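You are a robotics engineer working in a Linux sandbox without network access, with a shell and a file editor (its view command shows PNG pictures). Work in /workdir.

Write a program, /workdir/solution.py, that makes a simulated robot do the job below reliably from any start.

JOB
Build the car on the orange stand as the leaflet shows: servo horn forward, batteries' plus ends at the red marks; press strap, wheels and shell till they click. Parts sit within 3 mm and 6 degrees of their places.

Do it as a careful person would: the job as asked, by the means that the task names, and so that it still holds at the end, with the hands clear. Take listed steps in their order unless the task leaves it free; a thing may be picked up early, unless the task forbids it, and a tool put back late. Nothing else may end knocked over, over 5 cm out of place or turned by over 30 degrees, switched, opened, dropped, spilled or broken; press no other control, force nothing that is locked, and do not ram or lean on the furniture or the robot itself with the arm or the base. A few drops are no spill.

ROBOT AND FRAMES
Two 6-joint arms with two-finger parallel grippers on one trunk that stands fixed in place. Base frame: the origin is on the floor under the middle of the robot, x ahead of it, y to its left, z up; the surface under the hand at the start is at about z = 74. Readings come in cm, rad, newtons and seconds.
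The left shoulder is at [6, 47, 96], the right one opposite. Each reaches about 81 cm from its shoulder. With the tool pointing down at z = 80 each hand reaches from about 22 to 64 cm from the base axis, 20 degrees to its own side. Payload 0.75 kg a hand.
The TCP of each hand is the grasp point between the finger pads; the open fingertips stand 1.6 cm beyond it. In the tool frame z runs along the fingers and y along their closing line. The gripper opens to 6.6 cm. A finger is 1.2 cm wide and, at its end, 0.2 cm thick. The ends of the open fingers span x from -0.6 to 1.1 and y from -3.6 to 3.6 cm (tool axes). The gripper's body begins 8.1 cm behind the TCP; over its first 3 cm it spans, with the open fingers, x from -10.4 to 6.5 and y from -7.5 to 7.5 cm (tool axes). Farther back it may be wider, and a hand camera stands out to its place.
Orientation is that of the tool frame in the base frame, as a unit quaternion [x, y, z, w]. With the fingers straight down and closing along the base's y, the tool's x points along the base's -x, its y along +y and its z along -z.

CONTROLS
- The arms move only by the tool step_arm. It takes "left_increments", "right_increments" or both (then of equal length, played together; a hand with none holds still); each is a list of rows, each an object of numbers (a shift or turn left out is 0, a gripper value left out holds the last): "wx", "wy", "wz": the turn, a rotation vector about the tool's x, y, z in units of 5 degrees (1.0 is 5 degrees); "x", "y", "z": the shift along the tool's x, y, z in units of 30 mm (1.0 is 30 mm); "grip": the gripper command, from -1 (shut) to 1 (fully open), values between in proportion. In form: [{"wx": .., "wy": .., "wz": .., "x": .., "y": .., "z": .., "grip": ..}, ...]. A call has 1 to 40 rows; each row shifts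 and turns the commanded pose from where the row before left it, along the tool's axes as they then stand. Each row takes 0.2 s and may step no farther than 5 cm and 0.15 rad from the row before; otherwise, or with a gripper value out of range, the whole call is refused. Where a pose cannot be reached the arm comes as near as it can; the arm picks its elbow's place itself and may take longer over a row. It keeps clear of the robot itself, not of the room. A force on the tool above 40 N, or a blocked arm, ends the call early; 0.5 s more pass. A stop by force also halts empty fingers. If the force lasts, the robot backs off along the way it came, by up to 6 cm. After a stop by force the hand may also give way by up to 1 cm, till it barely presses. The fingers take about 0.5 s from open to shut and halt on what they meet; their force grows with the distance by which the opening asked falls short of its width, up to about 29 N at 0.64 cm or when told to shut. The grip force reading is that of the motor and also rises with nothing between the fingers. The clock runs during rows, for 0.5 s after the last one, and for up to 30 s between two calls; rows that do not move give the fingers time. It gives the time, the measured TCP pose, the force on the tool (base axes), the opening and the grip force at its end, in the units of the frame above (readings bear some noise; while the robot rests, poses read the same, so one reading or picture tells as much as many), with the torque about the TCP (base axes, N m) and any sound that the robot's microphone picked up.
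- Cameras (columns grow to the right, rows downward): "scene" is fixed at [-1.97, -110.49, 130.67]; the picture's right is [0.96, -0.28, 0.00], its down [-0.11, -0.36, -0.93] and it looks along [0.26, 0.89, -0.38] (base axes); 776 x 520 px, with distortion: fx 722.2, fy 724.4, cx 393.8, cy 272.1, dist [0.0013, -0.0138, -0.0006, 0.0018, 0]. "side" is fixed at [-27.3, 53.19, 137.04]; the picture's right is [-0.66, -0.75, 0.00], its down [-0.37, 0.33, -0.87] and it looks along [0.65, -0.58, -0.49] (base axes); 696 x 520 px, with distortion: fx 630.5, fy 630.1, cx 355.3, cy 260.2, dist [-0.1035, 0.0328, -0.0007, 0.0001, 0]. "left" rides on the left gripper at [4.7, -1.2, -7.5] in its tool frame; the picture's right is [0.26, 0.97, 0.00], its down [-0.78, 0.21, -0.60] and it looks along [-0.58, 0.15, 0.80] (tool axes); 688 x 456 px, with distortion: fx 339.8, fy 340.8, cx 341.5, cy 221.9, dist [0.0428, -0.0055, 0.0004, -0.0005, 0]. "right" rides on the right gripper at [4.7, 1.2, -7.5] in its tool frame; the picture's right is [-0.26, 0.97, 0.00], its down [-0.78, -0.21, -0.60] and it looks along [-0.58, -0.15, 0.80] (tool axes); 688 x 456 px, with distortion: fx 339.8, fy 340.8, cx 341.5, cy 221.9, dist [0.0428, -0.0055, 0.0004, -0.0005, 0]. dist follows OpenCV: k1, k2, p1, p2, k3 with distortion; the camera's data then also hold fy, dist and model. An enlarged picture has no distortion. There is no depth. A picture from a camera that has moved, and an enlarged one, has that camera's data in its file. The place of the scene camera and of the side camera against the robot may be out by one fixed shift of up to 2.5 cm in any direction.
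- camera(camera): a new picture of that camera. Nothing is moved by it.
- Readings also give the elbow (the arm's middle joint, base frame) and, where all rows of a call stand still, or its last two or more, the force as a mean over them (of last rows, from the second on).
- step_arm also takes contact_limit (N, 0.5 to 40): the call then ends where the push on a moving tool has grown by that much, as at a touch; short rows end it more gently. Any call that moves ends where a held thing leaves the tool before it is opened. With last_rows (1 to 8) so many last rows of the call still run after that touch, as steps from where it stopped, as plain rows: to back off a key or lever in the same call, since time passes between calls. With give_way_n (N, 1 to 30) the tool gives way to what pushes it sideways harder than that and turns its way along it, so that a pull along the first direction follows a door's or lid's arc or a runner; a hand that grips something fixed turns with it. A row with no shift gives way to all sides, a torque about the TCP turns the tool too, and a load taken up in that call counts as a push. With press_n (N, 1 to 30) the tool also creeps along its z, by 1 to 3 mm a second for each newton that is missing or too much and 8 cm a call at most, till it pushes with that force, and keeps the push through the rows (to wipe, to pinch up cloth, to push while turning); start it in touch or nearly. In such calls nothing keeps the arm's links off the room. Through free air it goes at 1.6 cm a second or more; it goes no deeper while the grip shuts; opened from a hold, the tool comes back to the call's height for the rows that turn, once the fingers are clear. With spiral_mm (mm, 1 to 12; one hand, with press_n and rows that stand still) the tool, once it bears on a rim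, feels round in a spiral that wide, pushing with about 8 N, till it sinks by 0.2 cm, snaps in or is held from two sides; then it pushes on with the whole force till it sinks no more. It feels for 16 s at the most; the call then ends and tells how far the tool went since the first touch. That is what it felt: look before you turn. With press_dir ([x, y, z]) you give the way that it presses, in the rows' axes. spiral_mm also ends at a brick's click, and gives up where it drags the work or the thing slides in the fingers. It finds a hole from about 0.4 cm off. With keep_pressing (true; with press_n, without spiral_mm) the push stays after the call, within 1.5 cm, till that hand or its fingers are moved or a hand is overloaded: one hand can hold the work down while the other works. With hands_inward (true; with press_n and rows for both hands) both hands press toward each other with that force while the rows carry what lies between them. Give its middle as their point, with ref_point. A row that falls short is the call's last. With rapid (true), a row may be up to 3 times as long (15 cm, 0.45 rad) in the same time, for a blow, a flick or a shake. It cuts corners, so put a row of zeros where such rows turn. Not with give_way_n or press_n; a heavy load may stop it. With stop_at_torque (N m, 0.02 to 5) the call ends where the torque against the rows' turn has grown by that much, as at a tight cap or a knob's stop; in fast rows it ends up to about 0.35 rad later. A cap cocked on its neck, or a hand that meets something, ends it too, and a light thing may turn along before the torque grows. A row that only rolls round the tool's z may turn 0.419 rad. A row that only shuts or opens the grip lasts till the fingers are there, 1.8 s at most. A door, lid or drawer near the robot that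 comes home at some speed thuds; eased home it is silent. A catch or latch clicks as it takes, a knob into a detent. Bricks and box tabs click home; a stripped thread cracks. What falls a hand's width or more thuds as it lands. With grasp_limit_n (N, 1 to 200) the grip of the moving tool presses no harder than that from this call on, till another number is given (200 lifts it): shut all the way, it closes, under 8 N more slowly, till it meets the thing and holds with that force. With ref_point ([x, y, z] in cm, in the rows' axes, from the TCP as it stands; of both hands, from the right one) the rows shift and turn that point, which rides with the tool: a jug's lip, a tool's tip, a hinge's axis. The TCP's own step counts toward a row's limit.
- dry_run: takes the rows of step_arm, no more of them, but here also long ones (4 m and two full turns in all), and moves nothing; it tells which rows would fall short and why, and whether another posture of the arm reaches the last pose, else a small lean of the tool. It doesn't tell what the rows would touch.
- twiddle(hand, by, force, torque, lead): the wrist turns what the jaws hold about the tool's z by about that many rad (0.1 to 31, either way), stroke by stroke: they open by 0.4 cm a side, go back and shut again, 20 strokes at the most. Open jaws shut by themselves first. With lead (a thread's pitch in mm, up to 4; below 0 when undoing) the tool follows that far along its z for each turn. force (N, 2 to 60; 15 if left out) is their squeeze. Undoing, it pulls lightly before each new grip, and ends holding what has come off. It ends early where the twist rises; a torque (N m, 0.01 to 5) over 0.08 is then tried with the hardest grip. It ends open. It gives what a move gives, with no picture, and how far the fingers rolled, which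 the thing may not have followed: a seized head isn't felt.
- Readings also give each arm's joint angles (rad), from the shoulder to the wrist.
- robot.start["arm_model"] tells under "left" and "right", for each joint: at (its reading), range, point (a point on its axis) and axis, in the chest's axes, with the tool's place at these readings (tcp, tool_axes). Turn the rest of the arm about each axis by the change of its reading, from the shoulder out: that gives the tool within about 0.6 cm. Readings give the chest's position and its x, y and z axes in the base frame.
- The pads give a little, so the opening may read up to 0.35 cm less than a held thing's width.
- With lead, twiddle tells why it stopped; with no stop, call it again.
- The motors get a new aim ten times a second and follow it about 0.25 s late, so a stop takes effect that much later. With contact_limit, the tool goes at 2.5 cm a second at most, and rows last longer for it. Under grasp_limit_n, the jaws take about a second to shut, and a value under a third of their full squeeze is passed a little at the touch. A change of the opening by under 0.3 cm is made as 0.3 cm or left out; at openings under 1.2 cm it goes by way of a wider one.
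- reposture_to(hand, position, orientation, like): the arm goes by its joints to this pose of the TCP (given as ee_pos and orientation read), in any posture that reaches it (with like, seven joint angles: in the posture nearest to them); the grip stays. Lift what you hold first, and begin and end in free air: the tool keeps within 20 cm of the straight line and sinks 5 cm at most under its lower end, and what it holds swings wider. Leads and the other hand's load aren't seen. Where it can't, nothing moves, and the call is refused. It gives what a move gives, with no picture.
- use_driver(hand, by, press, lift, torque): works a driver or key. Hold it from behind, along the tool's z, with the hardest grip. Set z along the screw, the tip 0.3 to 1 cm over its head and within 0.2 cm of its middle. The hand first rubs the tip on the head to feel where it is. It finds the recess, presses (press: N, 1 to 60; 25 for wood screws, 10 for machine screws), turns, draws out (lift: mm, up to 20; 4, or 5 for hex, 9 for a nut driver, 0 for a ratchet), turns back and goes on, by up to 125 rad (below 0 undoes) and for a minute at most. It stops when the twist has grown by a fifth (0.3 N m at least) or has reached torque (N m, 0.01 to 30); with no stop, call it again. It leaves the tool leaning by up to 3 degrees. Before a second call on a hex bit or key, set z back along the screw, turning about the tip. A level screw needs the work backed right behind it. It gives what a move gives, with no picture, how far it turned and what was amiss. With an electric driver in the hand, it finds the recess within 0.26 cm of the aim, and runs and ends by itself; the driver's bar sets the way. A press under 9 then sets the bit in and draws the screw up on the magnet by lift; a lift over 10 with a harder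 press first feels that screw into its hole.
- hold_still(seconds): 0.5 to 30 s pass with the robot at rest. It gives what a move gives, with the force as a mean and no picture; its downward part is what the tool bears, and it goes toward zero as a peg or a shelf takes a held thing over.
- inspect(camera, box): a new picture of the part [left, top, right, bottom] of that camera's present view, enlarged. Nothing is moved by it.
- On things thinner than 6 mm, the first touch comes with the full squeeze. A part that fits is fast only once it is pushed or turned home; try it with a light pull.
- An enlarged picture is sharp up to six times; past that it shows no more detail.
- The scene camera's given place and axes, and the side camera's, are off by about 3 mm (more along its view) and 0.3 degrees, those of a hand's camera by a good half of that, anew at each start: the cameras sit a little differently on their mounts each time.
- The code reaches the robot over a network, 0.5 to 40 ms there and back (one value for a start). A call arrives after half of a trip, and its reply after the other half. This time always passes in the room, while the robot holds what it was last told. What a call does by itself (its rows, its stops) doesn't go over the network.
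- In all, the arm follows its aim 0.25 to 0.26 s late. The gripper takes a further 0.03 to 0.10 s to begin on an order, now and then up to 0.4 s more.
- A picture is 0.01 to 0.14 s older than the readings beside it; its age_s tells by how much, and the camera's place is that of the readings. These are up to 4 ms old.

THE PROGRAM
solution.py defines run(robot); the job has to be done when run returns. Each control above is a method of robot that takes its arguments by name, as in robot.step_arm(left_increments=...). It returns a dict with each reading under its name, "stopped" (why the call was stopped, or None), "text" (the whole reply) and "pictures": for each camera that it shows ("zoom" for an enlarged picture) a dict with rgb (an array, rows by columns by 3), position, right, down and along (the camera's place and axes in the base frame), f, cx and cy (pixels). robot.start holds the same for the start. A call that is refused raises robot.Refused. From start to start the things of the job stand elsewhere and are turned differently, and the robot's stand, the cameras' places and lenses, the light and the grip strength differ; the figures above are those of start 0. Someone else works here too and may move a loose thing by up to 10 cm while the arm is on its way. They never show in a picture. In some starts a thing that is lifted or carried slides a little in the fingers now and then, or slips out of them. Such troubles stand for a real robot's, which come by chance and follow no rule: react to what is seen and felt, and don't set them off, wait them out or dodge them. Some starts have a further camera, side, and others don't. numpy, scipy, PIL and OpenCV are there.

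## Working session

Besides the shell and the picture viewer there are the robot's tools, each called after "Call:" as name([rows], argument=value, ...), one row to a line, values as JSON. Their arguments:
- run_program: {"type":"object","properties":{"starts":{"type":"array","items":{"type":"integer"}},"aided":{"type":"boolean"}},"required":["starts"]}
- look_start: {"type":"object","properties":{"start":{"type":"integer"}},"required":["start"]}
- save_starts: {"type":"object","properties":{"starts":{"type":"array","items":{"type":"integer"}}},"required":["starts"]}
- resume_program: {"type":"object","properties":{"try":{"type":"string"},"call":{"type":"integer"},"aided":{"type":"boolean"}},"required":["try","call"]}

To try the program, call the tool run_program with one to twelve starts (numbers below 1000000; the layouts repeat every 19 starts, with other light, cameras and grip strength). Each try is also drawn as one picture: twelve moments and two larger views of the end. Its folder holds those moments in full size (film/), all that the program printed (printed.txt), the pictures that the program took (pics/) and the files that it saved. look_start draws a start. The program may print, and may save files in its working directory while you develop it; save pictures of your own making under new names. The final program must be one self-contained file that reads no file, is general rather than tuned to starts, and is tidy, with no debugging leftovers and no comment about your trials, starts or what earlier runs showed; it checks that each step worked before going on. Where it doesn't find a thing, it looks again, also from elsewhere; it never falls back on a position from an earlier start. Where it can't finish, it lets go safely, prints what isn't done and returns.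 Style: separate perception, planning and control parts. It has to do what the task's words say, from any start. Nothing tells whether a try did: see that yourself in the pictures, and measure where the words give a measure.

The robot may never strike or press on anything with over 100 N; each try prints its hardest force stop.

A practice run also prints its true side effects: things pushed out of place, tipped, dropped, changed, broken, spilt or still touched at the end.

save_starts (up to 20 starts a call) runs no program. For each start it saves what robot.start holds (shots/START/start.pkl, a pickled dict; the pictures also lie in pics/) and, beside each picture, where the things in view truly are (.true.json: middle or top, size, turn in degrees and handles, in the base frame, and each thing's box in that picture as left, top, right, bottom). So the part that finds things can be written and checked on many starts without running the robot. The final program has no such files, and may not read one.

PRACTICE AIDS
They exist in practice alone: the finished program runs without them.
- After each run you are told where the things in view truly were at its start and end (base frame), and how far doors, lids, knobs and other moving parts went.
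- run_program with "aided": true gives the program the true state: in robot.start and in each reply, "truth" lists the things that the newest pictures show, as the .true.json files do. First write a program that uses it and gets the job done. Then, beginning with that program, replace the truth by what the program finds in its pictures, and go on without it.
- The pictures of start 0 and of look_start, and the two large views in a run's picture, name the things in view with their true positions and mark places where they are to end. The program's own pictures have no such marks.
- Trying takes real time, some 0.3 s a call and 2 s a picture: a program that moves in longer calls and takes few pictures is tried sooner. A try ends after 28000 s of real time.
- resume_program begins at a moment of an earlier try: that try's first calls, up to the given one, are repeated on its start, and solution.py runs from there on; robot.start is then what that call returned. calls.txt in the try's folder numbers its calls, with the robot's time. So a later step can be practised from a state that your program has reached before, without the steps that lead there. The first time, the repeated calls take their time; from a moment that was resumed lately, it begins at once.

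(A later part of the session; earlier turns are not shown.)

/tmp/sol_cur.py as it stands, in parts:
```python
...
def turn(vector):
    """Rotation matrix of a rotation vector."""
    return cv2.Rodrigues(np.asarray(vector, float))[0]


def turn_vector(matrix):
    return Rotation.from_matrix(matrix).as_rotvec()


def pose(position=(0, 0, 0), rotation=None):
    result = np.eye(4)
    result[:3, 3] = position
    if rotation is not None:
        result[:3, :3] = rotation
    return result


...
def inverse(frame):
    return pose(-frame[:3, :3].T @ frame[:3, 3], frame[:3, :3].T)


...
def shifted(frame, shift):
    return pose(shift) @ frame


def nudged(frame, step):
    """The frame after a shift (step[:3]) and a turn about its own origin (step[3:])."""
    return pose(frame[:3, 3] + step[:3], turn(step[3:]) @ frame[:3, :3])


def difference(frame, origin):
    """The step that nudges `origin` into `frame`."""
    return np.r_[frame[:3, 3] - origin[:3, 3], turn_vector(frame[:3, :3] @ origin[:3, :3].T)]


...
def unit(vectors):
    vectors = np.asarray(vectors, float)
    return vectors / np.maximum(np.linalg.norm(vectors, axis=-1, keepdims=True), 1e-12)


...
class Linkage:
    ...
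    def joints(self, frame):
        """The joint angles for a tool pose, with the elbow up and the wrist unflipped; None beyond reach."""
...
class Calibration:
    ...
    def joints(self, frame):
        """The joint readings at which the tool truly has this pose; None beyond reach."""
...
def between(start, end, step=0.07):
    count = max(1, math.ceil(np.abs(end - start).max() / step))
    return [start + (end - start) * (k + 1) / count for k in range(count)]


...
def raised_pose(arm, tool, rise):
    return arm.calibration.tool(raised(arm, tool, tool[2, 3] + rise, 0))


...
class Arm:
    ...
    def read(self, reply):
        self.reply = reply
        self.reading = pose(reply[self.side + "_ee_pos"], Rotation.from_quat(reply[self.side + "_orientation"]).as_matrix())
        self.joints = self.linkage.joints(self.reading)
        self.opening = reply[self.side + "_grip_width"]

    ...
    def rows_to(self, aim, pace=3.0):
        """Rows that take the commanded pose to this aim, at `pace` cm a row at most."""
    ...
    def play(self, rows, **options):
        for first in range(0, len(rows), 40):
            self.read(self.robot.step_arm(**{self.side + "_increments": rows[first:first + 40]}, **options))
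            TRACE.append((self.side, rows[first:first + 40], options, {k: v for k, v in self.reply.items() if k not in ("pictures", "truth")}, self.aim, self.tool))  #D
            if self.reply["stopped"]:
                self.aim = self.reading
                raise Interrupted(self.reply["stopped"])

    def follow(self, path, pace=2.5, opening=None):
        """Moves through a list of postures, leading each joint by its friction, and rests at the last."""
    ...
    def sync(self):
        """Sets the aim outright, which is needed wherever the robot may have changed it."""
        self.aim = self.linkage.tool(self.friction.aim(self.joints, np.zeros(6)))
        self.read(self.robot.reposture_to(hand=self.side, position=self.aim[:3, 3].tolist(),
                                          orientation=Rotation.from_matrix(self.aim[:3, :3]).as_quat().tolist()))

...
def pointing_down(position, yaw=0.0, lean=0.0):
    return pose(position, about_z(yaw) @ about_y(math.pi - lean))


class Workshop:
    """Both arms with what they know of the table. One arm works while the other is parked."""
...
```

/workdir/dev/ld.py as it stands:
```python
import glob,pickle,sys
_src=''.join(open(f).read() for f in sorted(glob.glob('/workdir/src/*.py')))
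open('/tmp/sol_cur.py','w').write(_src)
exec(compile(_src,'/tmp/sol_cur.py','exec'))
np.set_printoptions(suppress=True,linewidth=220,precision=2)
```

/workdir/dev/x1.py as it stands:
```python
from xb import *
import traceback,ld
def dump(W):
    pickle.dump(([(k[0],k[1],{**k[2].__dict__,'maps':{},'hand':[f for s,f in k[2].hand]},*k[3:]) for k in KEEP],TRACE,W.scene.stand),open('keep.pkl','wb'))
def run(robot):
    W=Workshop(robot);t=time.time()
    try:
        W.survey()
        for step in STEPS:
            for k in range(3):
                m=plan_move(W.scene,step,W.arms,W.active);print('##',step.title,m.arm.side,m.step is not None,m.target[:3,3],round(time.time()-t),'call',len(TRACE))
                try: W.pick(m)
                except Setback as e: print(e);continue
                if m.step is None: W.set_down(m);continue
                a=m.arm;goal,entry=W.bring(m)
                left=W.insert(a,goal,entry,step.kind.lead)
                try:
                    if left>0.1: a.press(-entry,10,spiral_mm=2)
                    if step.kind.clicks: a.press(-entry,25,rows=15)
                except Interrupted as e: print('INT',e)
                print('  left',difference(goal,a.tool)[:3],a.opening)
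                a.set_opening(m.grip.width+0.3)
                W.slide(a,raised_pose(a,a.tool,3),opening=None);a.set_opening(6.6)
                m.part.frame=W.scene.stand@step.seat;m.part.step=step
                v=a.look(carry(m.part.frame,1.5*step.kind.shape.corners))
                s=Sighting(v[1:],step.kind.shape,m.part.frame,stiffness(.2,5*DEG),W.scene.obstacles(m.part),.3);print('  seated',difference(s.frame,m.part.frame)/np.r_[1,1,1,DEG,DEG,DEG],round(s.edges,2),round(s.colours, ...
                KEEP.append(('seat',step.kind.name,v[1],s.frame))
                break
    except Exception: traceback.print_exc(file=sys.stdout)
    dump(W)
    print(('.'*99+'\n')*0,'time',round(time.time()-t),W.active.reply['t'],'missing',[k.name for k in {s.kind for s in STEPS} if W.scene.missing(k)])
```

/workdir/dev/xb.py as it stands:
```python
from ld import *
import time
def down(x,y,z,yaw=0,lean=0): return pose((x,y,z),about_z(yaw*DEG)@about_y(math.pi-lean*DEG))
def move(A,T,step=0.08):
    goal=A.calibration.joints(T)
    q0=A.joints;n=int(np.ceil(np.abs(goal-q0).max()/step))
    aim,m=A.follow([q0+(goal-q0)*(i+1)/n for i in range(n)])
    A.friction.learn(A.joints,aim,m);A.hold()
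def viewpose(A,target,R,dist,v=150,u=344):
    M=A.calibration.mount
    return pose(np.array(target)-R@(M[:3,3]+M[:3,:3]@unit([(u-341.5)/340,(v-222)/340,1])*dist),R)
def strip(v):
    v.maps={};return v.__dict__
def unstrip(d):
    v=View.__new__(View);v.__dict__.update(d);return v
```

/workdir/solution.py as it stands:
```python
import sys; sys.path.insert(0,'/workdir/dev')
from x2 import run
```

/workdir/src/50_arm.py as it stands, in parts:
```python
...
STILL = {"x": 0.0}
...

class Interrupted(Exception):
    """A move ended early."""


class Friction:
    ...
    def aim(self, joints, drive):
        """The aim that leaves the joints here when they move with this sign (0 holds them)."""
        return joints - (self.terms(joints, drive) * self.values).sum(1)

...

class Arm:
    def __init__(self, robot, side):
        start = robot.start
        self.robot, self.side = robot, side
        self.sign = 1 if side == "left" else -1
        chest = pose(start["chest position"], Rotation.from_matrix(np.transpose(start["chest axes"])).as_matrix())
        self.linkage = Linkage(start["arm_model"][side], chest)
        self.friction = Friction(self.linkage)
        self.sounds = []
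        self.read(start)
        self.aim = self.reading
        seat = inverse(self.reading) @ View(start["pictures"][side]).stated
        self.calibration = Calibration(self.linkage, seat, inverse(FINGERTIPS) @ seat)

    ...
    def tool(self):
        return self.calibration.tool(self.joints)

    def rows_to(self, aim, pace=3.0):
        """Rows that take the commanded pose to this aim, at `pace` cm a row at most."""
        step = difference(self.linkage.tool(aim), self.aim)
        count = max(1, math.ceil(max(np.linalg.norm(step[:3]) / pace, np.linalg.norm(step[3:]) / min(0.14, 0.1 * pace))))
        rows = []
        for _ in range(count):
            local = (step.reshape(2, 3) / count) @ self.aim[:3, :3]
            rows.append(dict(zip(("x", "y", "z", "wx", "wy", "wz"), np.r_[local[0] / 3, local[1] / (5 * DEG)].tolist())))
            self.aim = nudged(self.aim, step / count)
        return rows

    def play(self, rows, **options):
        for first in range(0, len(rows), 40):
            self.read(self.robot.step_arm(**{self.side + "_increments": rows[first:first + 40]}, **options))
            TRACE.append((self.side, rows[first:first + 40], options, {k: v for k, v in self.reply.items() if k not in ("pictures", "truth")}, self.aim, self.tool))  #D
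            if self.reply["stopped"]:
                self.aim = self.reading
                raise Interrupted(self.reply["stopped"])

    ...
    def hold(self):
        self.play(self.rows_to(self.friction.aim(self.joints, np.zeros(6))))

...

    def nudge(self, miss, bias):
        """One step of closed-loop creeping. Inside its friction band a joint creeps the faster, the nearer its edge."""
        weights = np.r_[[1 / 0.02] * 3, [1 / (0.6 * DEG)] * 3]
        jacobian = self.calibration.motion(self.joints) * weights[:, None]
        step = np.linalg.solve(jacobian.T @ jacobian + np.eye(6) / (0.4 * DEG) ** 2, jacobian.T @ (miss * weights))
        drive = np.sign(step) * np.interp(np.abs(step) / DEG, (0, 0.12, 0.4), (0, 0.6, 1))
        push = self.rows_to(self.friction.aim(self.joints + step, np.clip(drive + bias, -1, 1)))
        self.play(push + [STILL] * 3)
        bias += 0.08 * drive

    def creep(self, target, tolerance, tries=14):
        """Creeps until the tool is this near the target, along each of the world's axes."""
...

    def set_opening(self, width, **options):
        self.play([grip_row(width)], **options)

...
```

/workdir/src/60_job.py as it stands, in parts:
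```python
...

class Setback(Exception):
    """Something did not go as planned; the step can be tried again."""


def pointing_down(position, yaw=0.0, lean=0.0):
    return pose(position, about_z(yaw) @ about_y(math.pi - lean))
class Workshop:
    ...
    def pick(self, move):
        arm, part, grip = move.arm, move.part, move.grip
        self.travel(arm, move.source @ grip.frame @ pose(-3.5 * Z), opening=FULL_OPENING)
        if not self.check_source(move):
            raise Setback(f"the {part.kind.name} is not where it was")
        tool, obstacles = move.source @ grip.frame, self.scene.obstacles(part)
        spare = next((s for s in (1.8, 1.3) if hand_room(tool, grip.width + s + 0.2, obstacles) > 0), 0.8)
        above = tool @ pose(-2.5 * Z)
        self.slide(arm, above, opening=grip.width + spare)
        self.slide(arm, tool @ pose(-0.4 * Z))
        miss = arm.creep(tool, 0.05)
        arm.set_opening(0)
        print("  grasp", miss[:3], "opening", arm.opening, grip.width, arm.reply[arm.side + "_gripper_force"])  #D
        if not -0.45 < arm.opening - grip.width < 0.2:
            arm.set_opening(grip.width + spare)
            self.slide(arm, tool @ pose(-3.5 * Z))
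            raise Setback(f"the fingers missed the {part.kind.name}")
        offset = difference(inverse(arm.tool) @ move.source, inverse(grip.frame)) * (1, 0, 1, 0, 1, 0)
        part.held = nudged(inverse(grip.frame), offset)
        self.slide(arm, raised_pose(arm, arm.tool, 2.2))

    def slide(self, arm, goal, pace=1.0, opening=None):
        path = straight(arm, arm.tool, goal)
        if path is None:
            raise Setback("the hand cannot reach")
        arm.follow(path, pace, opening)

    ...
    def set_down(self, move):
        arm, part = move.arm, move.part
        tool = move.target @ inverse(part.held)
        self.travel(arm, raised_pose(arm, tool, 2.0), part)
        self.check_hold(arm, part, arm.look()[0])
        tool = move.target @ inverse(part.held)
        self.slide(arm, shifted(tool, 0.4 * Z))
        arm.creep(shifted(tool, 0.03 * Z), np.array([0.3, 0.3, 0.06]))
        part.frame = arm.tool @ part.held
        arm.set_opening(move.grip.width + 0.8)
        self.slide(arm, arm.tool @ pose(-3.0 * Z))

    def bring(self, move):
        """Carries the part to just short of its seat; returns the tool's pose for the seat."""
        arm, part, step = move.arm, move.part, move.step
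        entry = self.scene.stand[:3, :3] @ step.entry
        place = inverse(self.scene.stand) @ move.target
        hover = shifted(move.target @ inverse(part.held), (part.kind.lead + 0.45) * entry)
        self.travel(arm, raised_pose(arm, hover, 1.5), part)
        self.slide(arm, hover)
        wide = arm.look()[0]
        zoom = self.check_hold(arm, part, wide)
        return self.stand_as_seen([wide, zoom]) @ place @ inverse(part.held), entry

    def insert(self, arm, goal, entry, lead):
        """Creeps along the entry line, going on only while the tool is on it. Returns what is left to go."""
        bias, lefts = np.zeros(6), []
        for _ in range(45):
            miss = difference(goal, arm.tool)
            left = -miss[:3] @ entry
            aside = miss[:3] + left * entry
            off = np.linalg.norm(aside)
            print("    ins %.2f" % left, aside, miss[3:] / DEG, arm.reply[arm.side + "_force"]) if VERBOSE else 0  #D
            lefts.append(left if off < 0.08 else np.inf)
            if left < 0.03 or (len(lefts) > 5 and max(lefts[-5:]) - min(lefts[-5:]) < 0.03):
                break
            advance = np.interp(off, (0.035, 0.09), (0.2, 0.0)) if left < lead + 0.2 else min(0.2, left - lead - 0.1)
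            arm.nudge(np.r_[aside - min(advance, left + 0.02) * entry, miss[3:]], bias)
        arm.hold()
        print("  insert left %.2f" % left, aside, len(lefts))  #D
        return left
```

Call:
run_program(starts=[17], aided=true)

```text
start 17: the program ran to its end; ended at 325 s after 101 calls; force stops 0; side effects: none; picture: runs/019_start17/film.png
truly, at the start (base frame, cm): club motor middle [24.2, 6.7, 74.8], turned -21.0 degrees; steering servo middle [41.4, 18.4, 74.9], turned 35.0 degrees; race battery middle [43.5, -14.6, 74.9], turned 90.0 degrees; race battery middle [43.5, -18.8, 74.9], turned 90.0 degrees; race battery middle [43.5, -23.0, 74.9], turned 90.0 degrees; race battery middle [43.5, -27.2, 74.9], turned 90.0 degrees; motor strap middle [32.5, 10.1, 74.6], turned 79.0 degrees; race wheel middle [29.5, -14.7, 75.6], turned 0.0 degrees; race wheel middle [29.5, -19.3, 75.6], turned 0.0 degrees; race wheel middle [29.5, 19.3, 75.6], turned -180.0 degrees; race wheel middle [29.5, 14.7, 75.6], turned -180.0 degrees; blue body shell middle [34.9, 35.1, 75.9], turned -122.0 degrees; model car leaflet middle [55.5, -2.4, 88.3], turned -88.0 degrees
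truly, at the end (base frame, cm): club motor middle [24.2, 6.7, 74.8], turned -21.0 degrees; steering servo middle [41.4, 18.4, 74.9], turned 35.0 degrees; race battery middle [43.5, -14.6, 74.9], turned 90.0 degrees; race battery middle [43.5, -18.8, 74.9], turned 90.0 degrees; race battery middle [43.5, -23.0, 74.9], turned 90.0 degrees; race battery middle [43.5, -27.2, 74.9], turned 90.0 degrees; motor strap middle [32.5, 10.1, 74.6], turned 79.0 degrees; race wheel middle [29.5, -14.7, 75.6], turned 0.0 degrees; race wheel middle [29.5, -19.3, 75.6], turned 0.0 degrees; race wheel middle [29.5, 19.3, 75.6], turned -180.0 degrees; race wheel middle [29.5, 14.7, 75.6], turned -180.0 degrees; blue body shell middle [34.9, 35.1, 75.9], turned -122.0 degrees; model car leaflet middle [55.5, -2.4, 88.3], turned -88.0 degrees; white paint pot middle [53.8, -47.8, 76.2], turned -87.0 degrees; green paint pot middle [53.0, -53.0, 76.2], turned -85.0 degrees; junior prize cup middle [46.5, -67.5, 78.9], turned -81.0 degrees
far z 0.2 dq [ 0.    0.27  2.38  0.04 -2.63 -0.26]
[[-0.12  0.02  0.04  0.06  0.07  0.23  0.25  0.43  0.45  0.55]
 [ 0.12  0.01  0.1   0.05  0.03  0.12  0.03  0.08  0.1   0.12]
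 [-0.37 -0.22 -0.55 -0.51 -0.39 -0.79 -0.37 -0.52 -0.58 -0.56]]
far z 0.7 dq [ 0.    0.27  2.38  0.04 -2.63 -0.26]
[[ 0.16  0.23  0.21  0.08  0.17  0.25  0.31  0.32  0.31  0.4 ]
 [ 0.19  0.07  0.12  0.06  0.04 -0.01  0.08  0.17  0.12  0.1 ]
 [-0.86 -0.78 -0.71 -0.72 -0.97 -0.73 -0.81 -0.92 -0.7  -0.71]]
far y 0.2 dq [-0.99  3.17 -5.75  0.03  2.67 -0.74]
[[ 0.66  0.54  0.59  0.71  0.72  0.7   0.79  0.77  0.9   0.9 ]
 [-0.27 -0.26 -0.39 -0.37 -0.42 -0.36 -0.54 -0.55 -0.67 -0.63]
 [ 0.27  0.15  0.25  0.27  0.15  0.2   0.27  0.29  0.28  0.23]]
far y 0.7 dq [-0.99  3.17 -5.75  0.03  2.67 -0.74]
[[ 0.9   1.02  0.88  0.9   0.84  0.94  0.87  0.81  0.84  0.87]
 [-0.73 -0.79 -0.8  -0.76 -0.75 -0.78 -0.88 -0.81 -0.75 -0.75]
 [ 0.63  0.66  0.63  0.67  0.76  0.76  0.74  0.89  0.87  0.84]]
near z 0.2 dq [ 0.    1.52  1.15  0.21 -2.65 -0.34]
[[ 0.59  0.7   0.67  0.69  0.64  0.76  0.82  0.83  0.89  1.01]
 [-0.14 -0.29 -0.22 -0.21 -0.21 -0.07 -0.08 -0.13 -0.1  -0.12]
 [ 0.04  0.19  0.13  0.3   0.19  0.31  0.27  0.39  0.45  0.37]]
near z 0.7 dq [ 0.    1.52  1.15  0.21 -2.65 -0.34]
[[ 0.59  0.71  0.55  0.63  0.63  0.53  0.72  0.68  0.89  0.82]
 [ 0.12 -0.08  0.12  0.14  0.12  0.15  0.18  0.14  0.26  0.09]
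 [ 0.32  0.36  0.32  0.32  0.31  0.26  0.25  0.29  0.2   0.29]]
near y 0.2 dq [-1.75  1.56 -2.31  0.13  0.9  -1.76]
[[ 1.24  1.32  1.23  1.36  1.33  1.31  1.44  1.45  1.46  1.52]
 [-0.49 -0.44 -0.45 -0.51 -0.43 -0.48 -0.53 -0.54 -0.45 -0.5 ]
 [ 0.86  0.96  0.87  0.96  0.82  0.97  0.98  0.96  0.95  0.94]]
near y 0.7 dq [-1.75  1.56 -2.31  0.13  0.9  -1.76]
[[ 1.48  1.39  1.48  1.27  1.34  1.47  1.38  1.42  1.43  1.37]
 [-0.51 -0.47 -0.56 -0.53 -0.52 -0.42 -0.49 -0.52 -0.61 -0.54]
 [ 0.84  0.87  0.84  0.86  0.84  0.97  0.95  1.11  1.05  1.14]]
```

```bash
cd /workdir/dev; sed -n '8,10p' ../runs/019_start17/calls.txt | cut -c1-400; cat > x2.py <<'E'
from xb import *
def run(robot):
    W=Workshop(robot);a=W.left;out={}
    for x in W.arms: x.sync()
    W.right.follow(between(W.right.joints,W.right.calibration.joints(pointing_down((30,-46,97)))))
    G=pointing_down((36,22,92),lean=7*DEG)
    a.follow(between(a.joints,a.calibration.joints(G)))
    def probe():
        a.play([{'z':-0.5,'x':0.5,'y':0.5}]*2+[STILL]*2+[{'z':0.25,'x':-0.25,'y':-0.25}]*4+[STILL]*3);return a.reading
    def test(name,f):
        a.follow(between(a.joints,a.calibration.joints(G)));a.sync();p=probe();f();d=difference(probe(),p)
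        print(name,'tool axes',d[:3]@p[:3,:3],d[3:]@p[:3,:3]/DEG)
    test('none',lambda:0)
    test('small shift',lambda:a.play(([{'x':0.0149}]*9+[{'x':-0.1341}])*8))
    test('tiny shift',lambda:a.play(([{'x':0.004}]*9+[{'x':-0.036}])*16))
    test('small turn',lambda:a.play(([{'wy':0.0149}]*9+[{'wy':-0.1341}])*16))
    def comp(n,calls):
        q=a.linkage.joints(a.aim)
        for c in range(calls):
            rows=[]
            for k in range(n): rows+=a.rows_to(q+np.array([0,2,1,0,0,0])*DEG)+a.rows_to(q)
            a.play(rows)
    test('composition one call',lambda:comp(20,1))
    test('composition many calls',lambda:comp(1,20))
    def far():
        for c in range(10):
            a.play([{'z':-0.6}]);a.play([{'z':0.6}])
    test('many calls shift',far)
    test('many still',lambda:[a.play([STILL]) for _ in range(20)])
E
echo
```

```text
8 25.6 s step_arm
9 29.9 s step_arm
10 34.2 s step_arm
```

Call:
run_program(starts=[17], aided=true)

```text
start 17: the program ran to its end; ended at 213 s after 107 calls; force stops 0; side effects: none; picture: runs/020_start17/film.png
truly, at the start (base frame, cm): club motor middle [24.2, 6.7, 74.8], turned -21.0 degrees; steering servo middle [41.4, 18.4, 74.9], turned 35.0 degrees; race battery middle [43.5, -14.6, 74.9], turned 90.0 degrees; race battery middle [43.5, -18.8, 74.9], turned 90.0 degrees; race battery middle [43.5, -23.0, 74.9], turned 90.0 degrees; race battery middle [43.5, -27.2, 74.9], turned 90.0 degrees; motor strap middle [32.5, 10.1, 74.6], turned 79.0 degrees; race wheel middle [29.5, -14.7, 75.6], turned 0.0 degrees; race wheel middle [29.5, -19.3, 75.6], turned 0.0 degrees; race wheel middle [29.5, 19.3, 75.6], turned -180.0 degrees; race wheel middle [29.5, 14.7, 75.6],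 turned -180.0 degrees; blue body shell middle [34.9, 35.1, 75.9], turned -122.0 degrees; model car leaflet middle [55.5, -2.4, 88.3], turned -88.0 degrees
truly, at the end (base frame, cm): club motor middle [24.2, 6.7, 74.8], turned -21.0 degrees; steering servo middle [41.4, 18.4, 74.9], turned 35.0 degrees; race battery middle [43.5, -14.6, 74.9], turned 90.0 degrees; race battery middle [43.5, -18.8, 74.9], turned 90.0 degrees; race battery middle [43.5, -23.0, 74.9], turned 90.0 degrees; race battery middle [43.5, -27.2, 74.9], turned 90.0 degrees; motor strap middle [32.5, 10.1, 74.6], turned 79.0 degrees; race wheel middle [29.5, -14.7, 75.6], turned 0.0 degrees; race wheel middle [29.5, -19.3, 75.6], turned 0.0 degrees; race wheel middle [29.5, 19.3, 75.6], turned -180.0 degrees; race wheel middle [29.5, 14.7, 75.6], turned -180.0 degrees; blue body shell middle [34.9, 35.1, 75.9], turned -122.0 degrees; white paint pot middle [53.8, -47.8, 76.2], turned -87.0 degrees; green paint pot middle [53.0, -53.0, 76.2], turned -85.0 degrees; model car leaflet middle [55.5, -2.4, 88.3], turned -88.0 degrees; junior prize cup middle [46.5, -67.5, 78.9], turned -81.0 degrees
none tool axes [ 0.2   0.17 -0.01] [0. 0. 0.]
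small shift tool axes [-0.57 -0.02 -0.09] [0. 0. 0.]
tiny shift tool axes [-0.4   0.03  0.15] [ 0.12 -0.    0.11]
small turn tool axes [0.02 0.13 0.18] [ 0.1  -0.23 -0.24]
composition one call tool axes [-0.4  -0.13  0.07] [-0.   -0.11  0.  ]
composition many calls tool axes [-0.06  0.19  0.12] [ 0.01 -0.11  0.11]
many calls shift tool axes [ 0.06  0.08 -0.08] [ 0.01 -0.23  0.11]
many still tool axes [ 0.01 -0.13 -0.05] [-0.11  0.    0.01]
```

```bash
cd /workdir/dev; python - <<'E'
s=open('x2.py').read()
s=s[:s.index("    test('none'")]+'''    for rows in ([{'x':0.0}],[{'z':30.0}],[{'x':-20.0}]):
        r=robot.dry_run(left_increments=rows);print({k:v for k,v in r.items() if k not in('pictures','truth')})
    print(a.aim[:3,3])
    test('small shift',lambda:a.play(([{'x':0.0149}]*9+[{'x':-0.1341}])*32))
    test('small shift y',lambda:a.play(([{'y':0.0149}]*9+[{'y':-0.1341}])*32))
    test('small shift -z',lambda:a.play(([{'z':-0.0149}]*9+[{'z':0.1341}])*32))
    test('mid shift y',lambda:a.play(([{'y':0.06}]*9+[{'y':-0.54}])*32))
    test('even shift y',lambda:a.play(([{'y':0.06}]*5+[{'y':-0.06}]*5)*32))
    def comp(n,calls):
        q=a.linkage.joints(a.aim)
        for c in range(calls):
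            rows=[]
            for k in range(n): rows+=a.rows_to(q+np.array([0,2,1,0,0,0])*DEG)+a.rows_to(q)
            a.play(rows)
    test('composition',lambda:comp(20,4))
'''
open('x2.py','w').write(s)
E
```

```text
(no output)
```

Call:
run_program(starts=[17], aided=true)

```text
start 17: the program ran to its end; ended at 432 s after 75 calls; force stops 0; side effects: none; picture: runs/021_start17/film.png
truly, at the start (base frame, cm): club motor middle [24.2, 6.7, 74.8], turned -21.0 degrees; steering servo middle [41.4, 18.4, 74.9], turned 35.0 degrees; race battery middle [43.5, -14.6, 74.9], turned 90.0 degrees; race battery middle [43.5, -18.8, 74.9], turned 90.0 degrees; race battery middle [43.5, -23.0, 74.9], turned 90.0 degrees; race battery middle [43.5, -27.2, 74.9], turned 90.0 degrees; motor strap middle [32.5, 10.1, 74.6], turned 79.0 degrees; race wheel middle [29.5, -14.7, 75.6], turned 0.0 degrees; race wheel middle [29.5, -19.3, 75.6], turned 0.0 degrees; race wheel middle [29.5, 19.3, 75.6], turned -180.0 degrees; race wheel middle [29.5, 14.7, 75.6], turned -180.0 degrees; blue body shell middle [34.9, 35.1, 75.9], turned -122.0 degrees; model car leaflet middle [55.5, -2.4, 88.3], turned -88.0 degrees
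truly, at the end (base frame, cm): club motor middle [24.2, 6.7, 74.8], turned -21.0 degrees; steering servo middle [41.4, 18.4, 74.9], turned 35.0 degrees; race battery middle [43.5, -14.6, 74.9], turned 90.0 degrees; race battery middle [43.5, -18.8, 74.9], turned 90.0 degrees; race battery middle [43.5, -23.0, 74.9], turned 90.0 degrees; race battery middle [43.5, -27.2, 74.9], turned 90.0 degrees; motor strap middle [32.5, 10.1, 74.6], turned 79.0 degrees; race wheel middle [29.5, -14.7, 75.6], turned 0.0 degrees; race wheel middle [29.5, -19.3, 75.6], turned 0.0 degrees; race wheel middle [29.5, 19.3, 75.6], turned -180.0 degrees; race wheel middle [29.5, 14.7, 75.6], turned -180.0 degrees; blue body shell middle [34.9, 35.1, 75.9], turned -122.0 degrees; model car leaflet middle [55.5, -2.4, 88.3], turned -88.0 degrees; white paint pot middle [53.8, -47.8, 76.2], turned -87.0 degrees; green paint pot middle [53.0, -53.0, 76.2], turned -85.0 degrees; junior prize cup middle [46.5, -67.5, 78.9], turned -81.0 degrees
{'stopped': None, 'text': 'every row is in reach', 'every row is in reach': ''}
{'stopped': None, 'text': 'left hand would fall short: row 1 (row 1: joint 2 at its end (1 is at the shoulder); short by 48.8 cm and 0.0 rad; no clear posture reaches the last pose from here)', 'left hand would fall short': 'row 1 (row 1: joint 2 at its end (1 is at the shoulder); short by 48.8 cm and 0.0 rad; no clear posture reaches the last pose from here)'}
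{'stopped': None, 'text': 'left hand would fall short: row 1 (row 1: the arm is stretched; short by 36.5 cm and 0.0 rad; no clear posture reaches the last pose from here)', 'left hand would fall short': 'row 1 (row 1: the arm is stretched; short by 36.5 cm and 0.0 rad; no clear posture reaches the last pose from here)'}
[36.33 21.88 94.29]
small shift tool axes [-1.17 -0.03  0.12] [0. 0. 0.]
small shift y tool axes [ 0.07 -1.34 -0.06] [-0.   -0.11  0.  ]
small shift -z tool axes [-0.07  0.12  1.4 ] [0. 0. 0.]
mid shift y tool axes [-0.09  0.1  -0.14] [-0.01 -0.12 -0.11]
even shift y tool axes [-0.06  0.06  0.06] [ 0.    0.11 -0.  ]
composition tool axes [ 0.22 -0.56  0.15] [-0.24  0.23 -0.21]
```

```bash
cd /workdir; python - <<'E'
s=open('src/50_arm.py').read()
a=s.index('    def rows_to');b=s.index('    def play')
s=s[:a]+'''    def rows_to(self, aim, pace=3.0):
        """Rows that take the commanded pose to this aim, at `pace` cm a row at most. They are rounded as the robot
        rounds them, so that the commanded pose stays known."""
        start, rows = self.aim, []
        step = difference(self.linkage.tool(aim), start)
        count = max(1, math.ceil(max(np.linalg.norm(step[:3]) / pace, np.linalg.norm(step[3:]) / min(0.14, 0.1 * pace))))
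        for k in range(count):
            local = inverse(self.aim) @ nudged(start, step * (k + 1) / count)
            shift, twist = local[:3, 3].round(2), turn_vector(local[:3, :3]).round(4)
            rows.append(dict(zip(("x", "y", "z", "wx", "wy", "wz"), np.r_[shift / 3, twist / (5 * DEG)].tolist())))
            self.aim = self.aim @ pose(shift, turn(twist))
        return rows

'''+s[b:]
s=s.replace('''            TRACE.append(''','''            self.heard += str(self.reply.get("heard", ""))
            TRACE.append(''').replace("        self.sounds = []\n","        self.heard = \"\"\n")
a=s.index('    def nudge');b=s.index('    def set_opening')
s=s[:a]+'''    def stroke(self, goal, pace=0.35):
        """A short straight move. Joints slip in jerks, so those with little to do stay stuck and the rest make up for them."""
        joints = self.calibration.joints(goal)
        if joints is None:
            raise Setback("the hand cannot reach")
        weights = np.r_[[1 / 0.02] * 3, [1 / (0.6 * DEG)] * 3]
        motion = self.calibration.motion(joints) * weights[:, None]
        stuck = np.abs(joints - self.joints) < self.LEAST_SLIP
        left_out = motion[:, stuck] @ (joints - self.joints)[stuck]
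        joints[stuck] = self.joints[stuck]
        joints[~stuck] += np.linalg.lstsq(motion[:, ~stuck], left_out, rcond=None)[0]
        drive = np.clip((joints - self.joints) / (0.03 * DEG), -1, 1)
        self.play(self.rows_to(self.friction.aim(self.joints, drive)) + self.rows_to(self.friction.aim(joints, drive), pace) + [STILL] * 2)
        return difference(goal, self.tool)[:3]

    def push(self, force):
        """Bears on what the tool touches with this force, by aiming each joint beyond it."""
        torques = self.calibration.motion(self.joints)[:3].T @ force / 100
        slide = self.calibration.joints(shifted(self.tool, 0.01 * unit(force))) - self.joints
        drive = np.clip(slide / (0.002 * DEG), -1, 1)
        self.play(self.rows_to(self.friction.aim(self.joints, drive) + torques / self.STIFFNESS, 1.0) + [STILL] * 3)

'''+s[b:]
s=s.replace('''class Arm:
''','''class Arm:
    LEAST_SLIP = DEG * np.array([0, 0.35, 0.35, 0.6, 0.7, 0.5])
    STIFFNESS = np.array([75, 200, 200, 12, 35, 10])

''')
s=s.replace('''class Interrupted(Exception):''','''class Setback(Exception):
    """Something did not go as planned; the step can be tried again."""


class Interrupted(Setback):''')
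open('src/50_arm.py','w').write(s)
s=open('src/60_job.py').read()
s=s.replace('''class Setback(Exception):
    """Something did not go as planned; the step can be tried again."""


''','')
s=s.replace('''        self.slide(arm, above, opening=grip.width + spare)
        self.slide(arm, tool @ pose(-0.4 * Z))
        miss = arm.creep(tool, 0.05)
''','''        self.slide(arm, above, opening=grip.width + spare)
        miss = self.settle(arm, tool, -tool[:3, 2], 0.1)
''')
s=s.replace('''        self.slide(arm, shifted(tool, 0.4 * Z))
        arm.creep(shifted(tool, 0.03 * Z), np.array([0.3, 0.3, 0.06]))
''','''        self.settle(arm, tool, Z, 0.2)
''')
s=s.replace('''    def slide(self''','''    def settle(self, arm, goal, back, tolerance):
        """Strokes to a free pose, first short of it, each time allowing for how far the last stroke missed."""
        offset = arm.stroke(shifted(goal, 1.2 * back))
        for k in range(6):
            miss = arm.stroke(shifted(goal, offset)) - offset
            print("    settle", miss, offset) if VERBOSE else 0  #D
            if np.abs(miss).max() < tolerance or k == 5:
                break
            offset += 0.7 * miss
            arm.stroke(shifted(goal, 1.2 * back + offset), 1.0)
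        arm.hold()
        return miss

    def slide(self''')
a=s.index('    def insert')
s=s[:a]+'''    def insert(self, arm, goal, entry, lead):
        """Pecks at the seat until the part is in its mouth. Each peck allows for how far aside the last one ended."""
        above = shifted(goal, (lead + 1.1) * entry)
        arm.stroke(above, 1.0)
        offset = arm.stroke(shifted(goal, (lead + 0.1) * entry))
        print("    rehearsal", offset)  #D
        for k in range(10):
            arm.stroke(shifted(above, offset), 1.0)
            miss = arm.stroke(shifted(goal, offset + max(0, lead - 0.7) * entry)) - offset + min(0, 0.7 - lead) * entry
            left = -miss @ entry
            print("    peck left %.2f" % left, miss + left * entry, difference(goal, arm.tool)[3:] / DEG, arm.heard)  #D
            if left < lead - 0.4:
                break
            offset += 0.6 * (miss + left * entry)
        return left
'''
s=s.replace('''        hover = shifted(move.target @ inverse(part.held), (part.kind.lead + 0.45) * entry)''','''        hover = shifted(move.target @ inverse(part.held), (part.kind.lead + 0.45) * entry)''')
open('src/60_job.py','w').write(s)
s=open('dev/x1.py').read()
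a=s.index('                try:\n                    if left');b=s.index("                m.part.frame=W")
s=s[:a]+'''                a.heard=''
                try:
                    for F in ((3,6,9,12,15,18,22,26,30) if step.kind.clicks else (3,)):
                        a.push(-F*entry);print('    push',F,difference(goal,a.tool)[:3],a.reply[a.side+'_force'],a.heard)
                        if a.heard: break
                    a.hold()
                except Interrupted as e: print('INT',e);a.sync()
                print('  left',difference(goal,a.tool)[:3],a.opening)
                a.set_opening(m.grip.width+(1.2 if step.kind is SHELLS else 0.35))
                try: W.slide(a,raised_pose(a,a.tool,3),opening=None)
                except Interrupted as e: print('INT',e);a.sync()
                a.set_opening(6.6)
'''+s[b:]
s=s.replace("import traceback,ld","import traceback,ld\nld.VERBOSE=True").replace("                left=W.insert","                a.heard='';left=W.insert")
open('dev/x1.py','w').write(s)
E
sed -i 's/from x2 import/from x1 import/' solution.py; grep -n "offset" src/60_job.py
```

```text
98:        for offset in ((-2, 5), (-2, 12), (-5, 0), (1, 8), (-5, 16)):
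102:            new = self.look_at(arm, (spot[0] + offset[0], spot[1] + arm.sign * offset[1], TABLE_Z + 3))
198:        offset = difference(inverse(arm.tool) @ move.source, inverse(grip.frame)) * (1, 0, 1, 0, 1, 0)
199:        part.held = nudged(inverse(grip.frame), offset)
204:        offset = arm.stroke(shifted(goal, 1.2 * back))
206:            miss = arm.stroke(shifted(goal, offset)) - offset
207:            print("    settle", miss, offset) if VERBOSE else 0  #D
210:            offset += 0.7 * miss
211:            arm.stroke(shifted(goal, 1.2 * back + offset), 1.0)
272:        offset = arm.stroke(shifted(goal, (lead + 0.1) * entry))
273:        print("    rehearsal", offset)  #D
275:            arm.stroke(shifted(above, offset), 1.0)
276:            miss = arm.stroke(shifted(goal, offset + max(0, lead - 0.7) * entry)) - offset + min(0, 0.7 - lead) * entry
281:            offset += 0.6 * (miss + left * entry)
```

Call:
run_program(starts=[17,4,1], aided=true)

```text
start 17: the program ran to its end; ended at 674 s after 404 calls; force stops 2, the hardest at 40 N; side effects: none; picture: runs/022_start17/film.png
truly, at the start (base frame, cm): club motor middle [24.2, 6.7, 74.8], turned -21.0 degrees; steering servo middle [41.4, 18.4, 74.9], turned 35.0 degrees; race battery middle [43.5, -14.6, 74.9], turned 90.0 degrees; race battery middle [43.5, -18.8, 74.9], turned 90.0 degrees; race battery middle [43.5, -23.0, 74.9], turned 90.0 degrees; race battery middle [43.5, -27.2, 74.9], turned 90.0 degrees; motor strap middle [32.5, 10.1, 74.6], turned 79.0 degrees; race wheel middle [29.5, -14.7, 75.6], turned 0.0 degrees; race wheel middle [29.5, -19.3, 75.6], turned 0.0 degrees; race wheel middle [29.5, 19.3, 75.6], turned -180.0 degrees; race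 wheel middle [29.5, 14.7, 75.6], turned -180.0 degrees; blue body shell middle [34.9, 35.1, 75.9], turned -122.0 degrees; model car leaflet middle [55.5, -2.4, 88.3], turned -88.0 degrees
truly, at the end (base frame, cm): club motor middle [42.2, 0.0, 80.0], turned 180.0 degrees; race battery middle [37.8, -2.0, 79.8], turned -89.0 degrees; race battery middle [37.7, -0.7, 79.8], turned 90.0 degrees; race battery middle [37.7, 2.0, 79.8], turned 90.0 degrees; race battery middle [37.8, 0.7, 79.8], turned -90.0 degrees; motor strap middle [41.8, 0.0, 80.4], turned -90.0 degrees; race wheel middle [34.1, -3.0, 80.0], turned 0.0 degrees; race wheel middle [43.5, -3.0, 80.0], turned 0.0 degrees; race wheel middle [34.1, 3.0, 80.0], turned -180.0 degrees; blue body shell middle [38.7, 0.0, 81.1], turned 90.0 degrees; model car leaflet middle [55.5, -2.4, 88.3], turned -88.0 degrees; green paint pot middle [53.0, -53.0, 76.2], turned -85.0 degrees; white paint pot middle [53.8, -47.8, 76.2], turned -87.0 degrees; junior prize cup middle [46.5, -67.5, 78.9], turned -81.0 degrees; red paint pot middle [58.5, -45.5, 76.2], turned -110.0 degrees; yellow paint pot middle [58.0, -54.5, 76.2], turned -70.0 degrees
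.  ] [-16.6, -28.8, 4.6] 
    push 6 [ 0.   -0.05 -0.04] [-5.2, -23.9, 10.0] snap
  left [ 0.03 -0.01 -0.05] 2.39
  seated [-0.15  0.    0.07 -0.51  0.22  0.01] 0.86 0.93
## front right wheel left True [32.69  4.03 80.04] 210 call 228
   see wheel [28.01 15.72 75.63] 0 1.0 0.92 0.99 1.00
   spokes 1.42 4.0
    settle [ 0.07 -0.16  0.08] [-0.    0.06 -0.04]
    settle [ 0.05 -0.24  0.06] [ 0.04 -0.06  0.02]
    settle [-0.11  0.14 -0.03] [ 0.08 -0.23  0.06]
    settle [0.05 0.01 0.06] [-0.   -0.13  0.03]
  grasp [0.05 0.01 0.06] opening 2.39 2.48 32.4
  hold [-0.04  0.01 -0.06] [-0.03  1.24 -0.47] 1.00 0.72 0.91
  stand [-0.07 -0.06 -0.06] -0.18 0.77
    rehearsal [ 0.02 -0.05  0.12]
    peck left 0.18 [ 0.07 -0.   -0.02] [-0.15 -0.09  0.05] 
    push 3 [ 0.05 -0.11 -0.05] [-6.1, 21.1, 3.7] 
    push 6 [ 0.05 -0.07 -0.03] [-1.4, 17.8, 9.5] 
INT stopped in row 4 (left hand): the force on the tool passed its limit at 40 N (the readings are from after the stop); the commanded pose is now the measured one
  left [ 0.04 -0.04 -0.07] 2.39
  seated [-0.08 -0.02 -0.03 -0.06 -0.67 -0.03] 0.8 0.73
## rear right wheel left True [42.11  4.03 80.05] 230 call 254
   see wheel [28.01 20.3  75.62] 0 1.0 0.93 0.99 1.00
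   spokes 1.34 4.1
    settle [-0.01 -0.02 -0.07] [-0.04  0.03  0.09]
  grasp [-0.01 -0.02 -0.07] opening 2.39 2.48 33.0
  hold [ 0.    0.01 -0.06] [-0.07  0.8  -0.35] 0.97 0.71 0.91
  stand [-0.11 -0.06 -0.02] -0.01 0.71
    rehearsal [ 0.05 -0.06  0.04]
    peck left 0.52 [-0.09  0.    0.04] [-1.12 -0.25 -0.23] 
    peck left 0.19 [ 0.06 -0.   -0.02] [-0.27  0.34  0.23] 
    push 3 [ 0.03 -0.1  -0.  ] [5.6, 0.5, 6.1] 
INT stopped in row 4 (left hand): the force on the tool passed its limit at 40 N (the readings are from after the stop); the commanded pose is now the measured one
  left [ 0.05 -0.   -0.05] 2.39
  seated [-0.1  -0.05  0.02  0.26  0.28  0.13] 0.83 0.8
## body shell left True [37.4   1.03 79.48] 247 call 274
   see shell [33.46 36.11 73.99] 148 1.0 0.90 0.78 0.65
    settle [0.01 0.03 0.05] [-0.08  0.07 -0.02]
  grasp [0.01 0.03 0.05] opening 4.45 4.63 32.2
  hold [-0.03  0.03  0.06] [-0.25  0.44 -0.09] 0.93 0.71 0.63
  stand [0. 0. 0.] -0.03 0.0
    rehearsal [ 0.01 -0.01 -0.04]
    peck left 0.09 [0.05 0.06 0.  ] [ 0.32 -0.17 -0.02] 
    push 3 [0.2  0.05 0.15] [-3.8, 5.5, 6.3] 
    push 6 [0.24 0.05 0.29] [12.0, -19.0, 14.6] snap
  left [0.24 0.05 0.28] 4.89
  seated [-0.22 -0.07 -0.24 -0.37 -0.85  0.03] 0.93 0.67
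 time 263 673.5 missing []

start 4: the program ran to its end; ended at 120 s after 74 calls; force stops 0; side effects: none; picture: runs/022_start4/film.png
truly, at the start (base frame, cm): club motor middle [27.8, 23.4, 74.8], turned -47.0 degrees; steering servo middle [39.9, 9.2, 74.9], turned -14.0 degrees; race battery middle [43.5, -19.6, 74.9], turned 90.0 degrees; race battery middle [43.5, -23.8, 74.9], turned 90.0 degrees; race battery middle [43.5, -28.0, 74.9], turned 90.0 degrees; race battery middle [43.5, -32.2, 74.9], turned 90.0 degrees; motor strap middle [26.9, -1.1, 74.6], turned -51.0 degrees; race wheel middle [29.5, -19.7, 75.6], turned 0.0 degrees; race wheel middle [29.5, -24.3, 75.6], turned 0.0 degrees; race wheel middle [29.5, 14.3, 75.6], turned -180.0 degrees; race wheel middle [29.5, 9.7, 75.6], turned -180.0 degrees; blue body shell middle [46.4, 27.0, 75.9], turned 107.0 degrees; model car leaflet middle [55.8, -5.7, 88.3], turned -91.0 degrees
truly, at the end (base frame, cm): club motor middle [33.6, 21.1, 74.8], turned -47.0 degrees; steering servo middle [39.9, 9.2, 74.9], turned -14.0 degrees; race battery middle [43.5, -19.6, 74.9], turned 90.0 degrees; race battery middle [43.5, -23.8, 74.9], turned 90.0 degrees; race battery middle [43.5, -28.0, 74.9], turned 90.0 degrees; race battery middle [43.5, -32.2, 74.9], turned 90.0 degrees; motor strap middle [26.9, -1.1, 74.6], turned -51.0 degrees; race wheel middle [29.5, -19.7, 75.6], turned 0.0 degrees; race wheel middle [29.5, -24.3, 75.6], turned 0.0 degrees; race wheel middle [29.5, 14.3, 75.6], turned -180.0 degrees; race wheel middle [29.5, 9.7, 75.6], turned -180.0 degrees; blue body shell middle [46.4, 27.0, 75.9], turned 107.0 degrees; white paint pot middle [53.8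, -52.8, 76.2], turned -87.0 degrees; green paint pot middle [53.0, -58.0, 76.2], turned -85.0 degrees; junior prize cup middle [46.5, -72.5, 78.9], turned -81.0 degrees; red paint pot middle [58.5, -50.5, 76.2], turned -110.0 degrees
fingers right [ 0.22  0.21 -0.19] 0.94
fingers left [-0.22  0.22  0.15] 0.95
stand right [41.12 -5.11 79.23] -0.1 0.88 0.69 0.74
stand left [39.15 -4.94 79.24] -0.1 0.87 0.73 0.70
leaflet [ 9.92 -0.83] 0.0
   rack (12, 60) [ 44.75 -22.16] 180 0.79 0.58 0.93
   rack (12, 60) [ 32.01 -21.97] 180 1.00 0.91 0.77
   see strap [30.63 23.13 74.59] -172 0.0 0.29 0.24 1.00
   see strap [36.45 -1.93 74.64] 90 1.0 0.33 0.04 0.89
   see servo [42.41  9.24 74.85] -103 1.0 0.91 0.70 1.00
   see motor [30.55 23.14 74.77] 134 1.0 0.74 0.65 1.00
   see shell [48.85 26.97 74.  ] 17 1.0 0.98 0.65 1.00
   see battery [ 46.35 -28.12  74.52] 0 1.0 0.75 0.73 1.00
   see battery [ 46.35 -32.39  74.52] 0 1.0 0.89 0.76 0.81
   see battery [ 46.34 -23.89  74.52] 0 1.0 0.91 0.80 0.60
   see strap [44.01 -7.95 74.64] 90 1.0 0.22 0.13 1.00
   see battery [ 46.27 -19.7   74.52] 0 1.0 0.96 0.79 0.45
   see strap [29.43 -1.06 74.63] 39 1.0 0.97 0.84 1.00
   rack (40, 130) [19.57 31.19] 0 0.86 0.57 0.32
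## motor left False [27.    2.39 74.77] 53 call 23
   see motor [31.91 21.24 74.77] -180 1.0 0.12 -1.03 0.64
   see motor [47.4  -4.96 75.  ] -80 0.7 0.15 0.12 0.29
   see motor [35.91 21.05 75.  ] 134 -0.0 0.45 0.58 0.69
the motor is not where it was
Traceback (most recent call last):
  File "/workdir/dev/x1.py", line 12, in run
    m=plan_move(W.scene,step,W.arms,W.active);print('##',step.title,m.arm.side,m.step is not None,m.target[:3,3],round(time.time()-t),'call',len(TRACE))
  File "/tmp/sol_cur.py", line 1184, in plan_move
    (fetcher, part), source = min(sources.items(), key=lambda item: min(item[1].best(grip)[0] for grip in kind.grips))
                              ~~~^^^^^^^^^^^^^^^^^^^^^^^^^^^^^^^^^^^^^^^^^^^^^^^^^^^^^^^^^^^^^^^^^^^^^^^^^^^^^^^^^^^^^
ValueError: min() iterable argument is empty
 time 62 117.5 missing ['battery', 'motor']

start 1: the program ran to its end; ended at 179 s after 96 calls; force stops 0; side effects: kit motor on the floor; picture: runs/022_start1/film.png
truly, at the start (base frame, cm): club motor middle [48.4, 16.8, 74.8], turned -90.0 degrees; steering servo middle [49.4, -0.9, 74.9], turned -79.0 degrees; race battery middle [58.5, -29.6, 74.9], turned 90.0 degrees; race battery middle [58.5, -33.8, 74.9], turned 90.0 degrees; race battery middle [58.5, -38.0, 74.9], turned 90.0 degrees; race battery middle [58.5, -42.2, 74.9], turned 90.0 degrees; motor strap middle [62.2, 11.6, 74.6], turned 51.0 degrees; race wheel middle [44.5, -29.7, 75.6], turned 0.0 degrees; race wheel middle [44.5, -34.3, 75.6], turned 0.0 degrees; race wheel middle [44.5, 4.3, 75.6], turned 180.0 degrees; race wheel middle [44.5, -0.3, 75.6], turned 180.0 degrees; blue body shell middle [53.3, 26.9, 75.9], turned -73.0 degrees; model car leaflet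 middle [70.7, -19.7, 88.3], turned -88.0 degrees
truly, at the end (base frame, cm): club motor middle [57.6, 4.3, 1.0], turned 74.0 degrees; steering servo middle [49.4, -0.9, 74.9], turned -79.0 degrees; race battery middle [58.5, -29.6, 74.9], turned 90.0 degrees; race battery middle [58.5, -33.8, 74.9], turned 90.0 degrees; race battery middle [58.5, -38.0, 74.9], turned 90.0 degrees; race battery middle [58.5, -42.2, 74.9], turned 90.0 degrees; motor strap middle [62.2, 11.6, 74.6], turned 51.0 degrees; race wheel middle [44.5, -29.7, 75.6], turned 0.0 degrees; race wheel middle [44.5, -34.3, 75.6], turned 0.0 degrees; race wheel middle [44.5, 4.3, 75.6], turned 180.0 degrees; race wheel middle [44.5, -0.3, 75.6], turned 180.0 degrees; blue body shell middle [53.3, 26.9, 75.9], turned -73.0 degrees
fingers right [ 0.07 -0.13 -0.3 ] 0.93
fingers left [-0.02 -0.07 -0.08] 0.92
stand right [ 53.22 -15.    79.23] 0.1 0.91 0.70 0.95
stand left [ 55.24 -14.99  79.23] -0.3 0.87 0.69 1.00
leaflet [ 9.92 -5.08] 2.5
   rack (12, 60) [ 56.79 -32.37] 0 0.65 0.49 1.00
   rack (12, 60) [ 43.99 -31.95] 0 1.00 0.82 1.00
   rack (12, 60) [ 56.81 -32.18] 1 0.76 0.58 0.62
   see strap [48.01 16.43 74.64] -171 -1.0 0.31 0.34 1.00
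   see strap [61.73 11.7  74.63] -39 1.0 0.94 0.82 1.00
   see servo [47.64 23.33 74.79] -162 0.0 0.20 0.80 1.00
   see servo [48.92 -0.84 74.85] -169 1.0 0.85 0.82 1.00
   see motor [47.89 16.41 74.77] 90 1.0 0.67 0.62 1.00
   see shell [52.84 26.94 74.  ] -163 1.0 0.86 0.72 0.72
   see battery [ 58.34 -38.12  74.52] 0 1.0 0.71 0.73 1.00
   see battery [ 58.35 -33.89  74.52] 0 1.0 0.88 0.81 0.59
   see battery [ 57.47 -42.48  74.52] -176 1.0 0.87 0.87 0.45
   see battery [ 58.24 -42.4   74.52] 0 1.0 0.79 0.73 1.00
   see battery [ 58.08 -33.84  74.92] 1 1.0 0.83 0.78 0.80
   see battery [ 58.23 -29.7   74.52] 1 1.0 0.94 0.76 0.45
## motor left False [27.   -2.5  74.77] 56 call 24
   see motor [47.9  16.38 74.77] 90 1.0 0.72 0.55 1.00
    settle [-0.04  0.07 -0.12] [ 0.11 -0.2   0.14]
    settle [-0.03  0.07 -0.02] [ 0.08 -0.15  0.05]
  grasp [-0.03  0.07 -0.02] opening 1.88 2.0 28.3
  hold [-0.01 -0.02  0.08] [-1.   -1.35  1.02] 0.66 0.64 0.91
    settle [-0.04  0.04  0.01] [ 0.05 -0.12  0.1 ]
## motor right True [ 56.25 -15.    80.01] 72 call 41
   see motor [27.47 -5.12 74.77] 90 1.0 0.15 0.84 0.79
the motor is not where it was
Traceback (most recent call last):
  File "/workdir/dev/x1.py", line 12, in run
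    m=plan_move(W.scene,step,W.arms,W.active);print('##',step.title,m.arm.side,m.step is not None,m.target[:3,3],round(time.time()-t),'call',len(TRACE))
  File "/tmp/sol_cur.py", line 1184, in plan_move
    (fetcher, part), source = min(sources.items(), key=lambda item: min(item[1].best(grip)[0] for grip in kind.grips))
                              ~~~^^^^^^^^^^^^^^^^^^^^^^^^^^^^^^^^^^^^^^^^^^^^^^^^^^^^^^^^^^^^^^^^^^^^^^^^^^^^^^^^^^^^^
ValueError: min() iterable argument is empty
 time 78 179.0 missing ['battery', 'motor']
```

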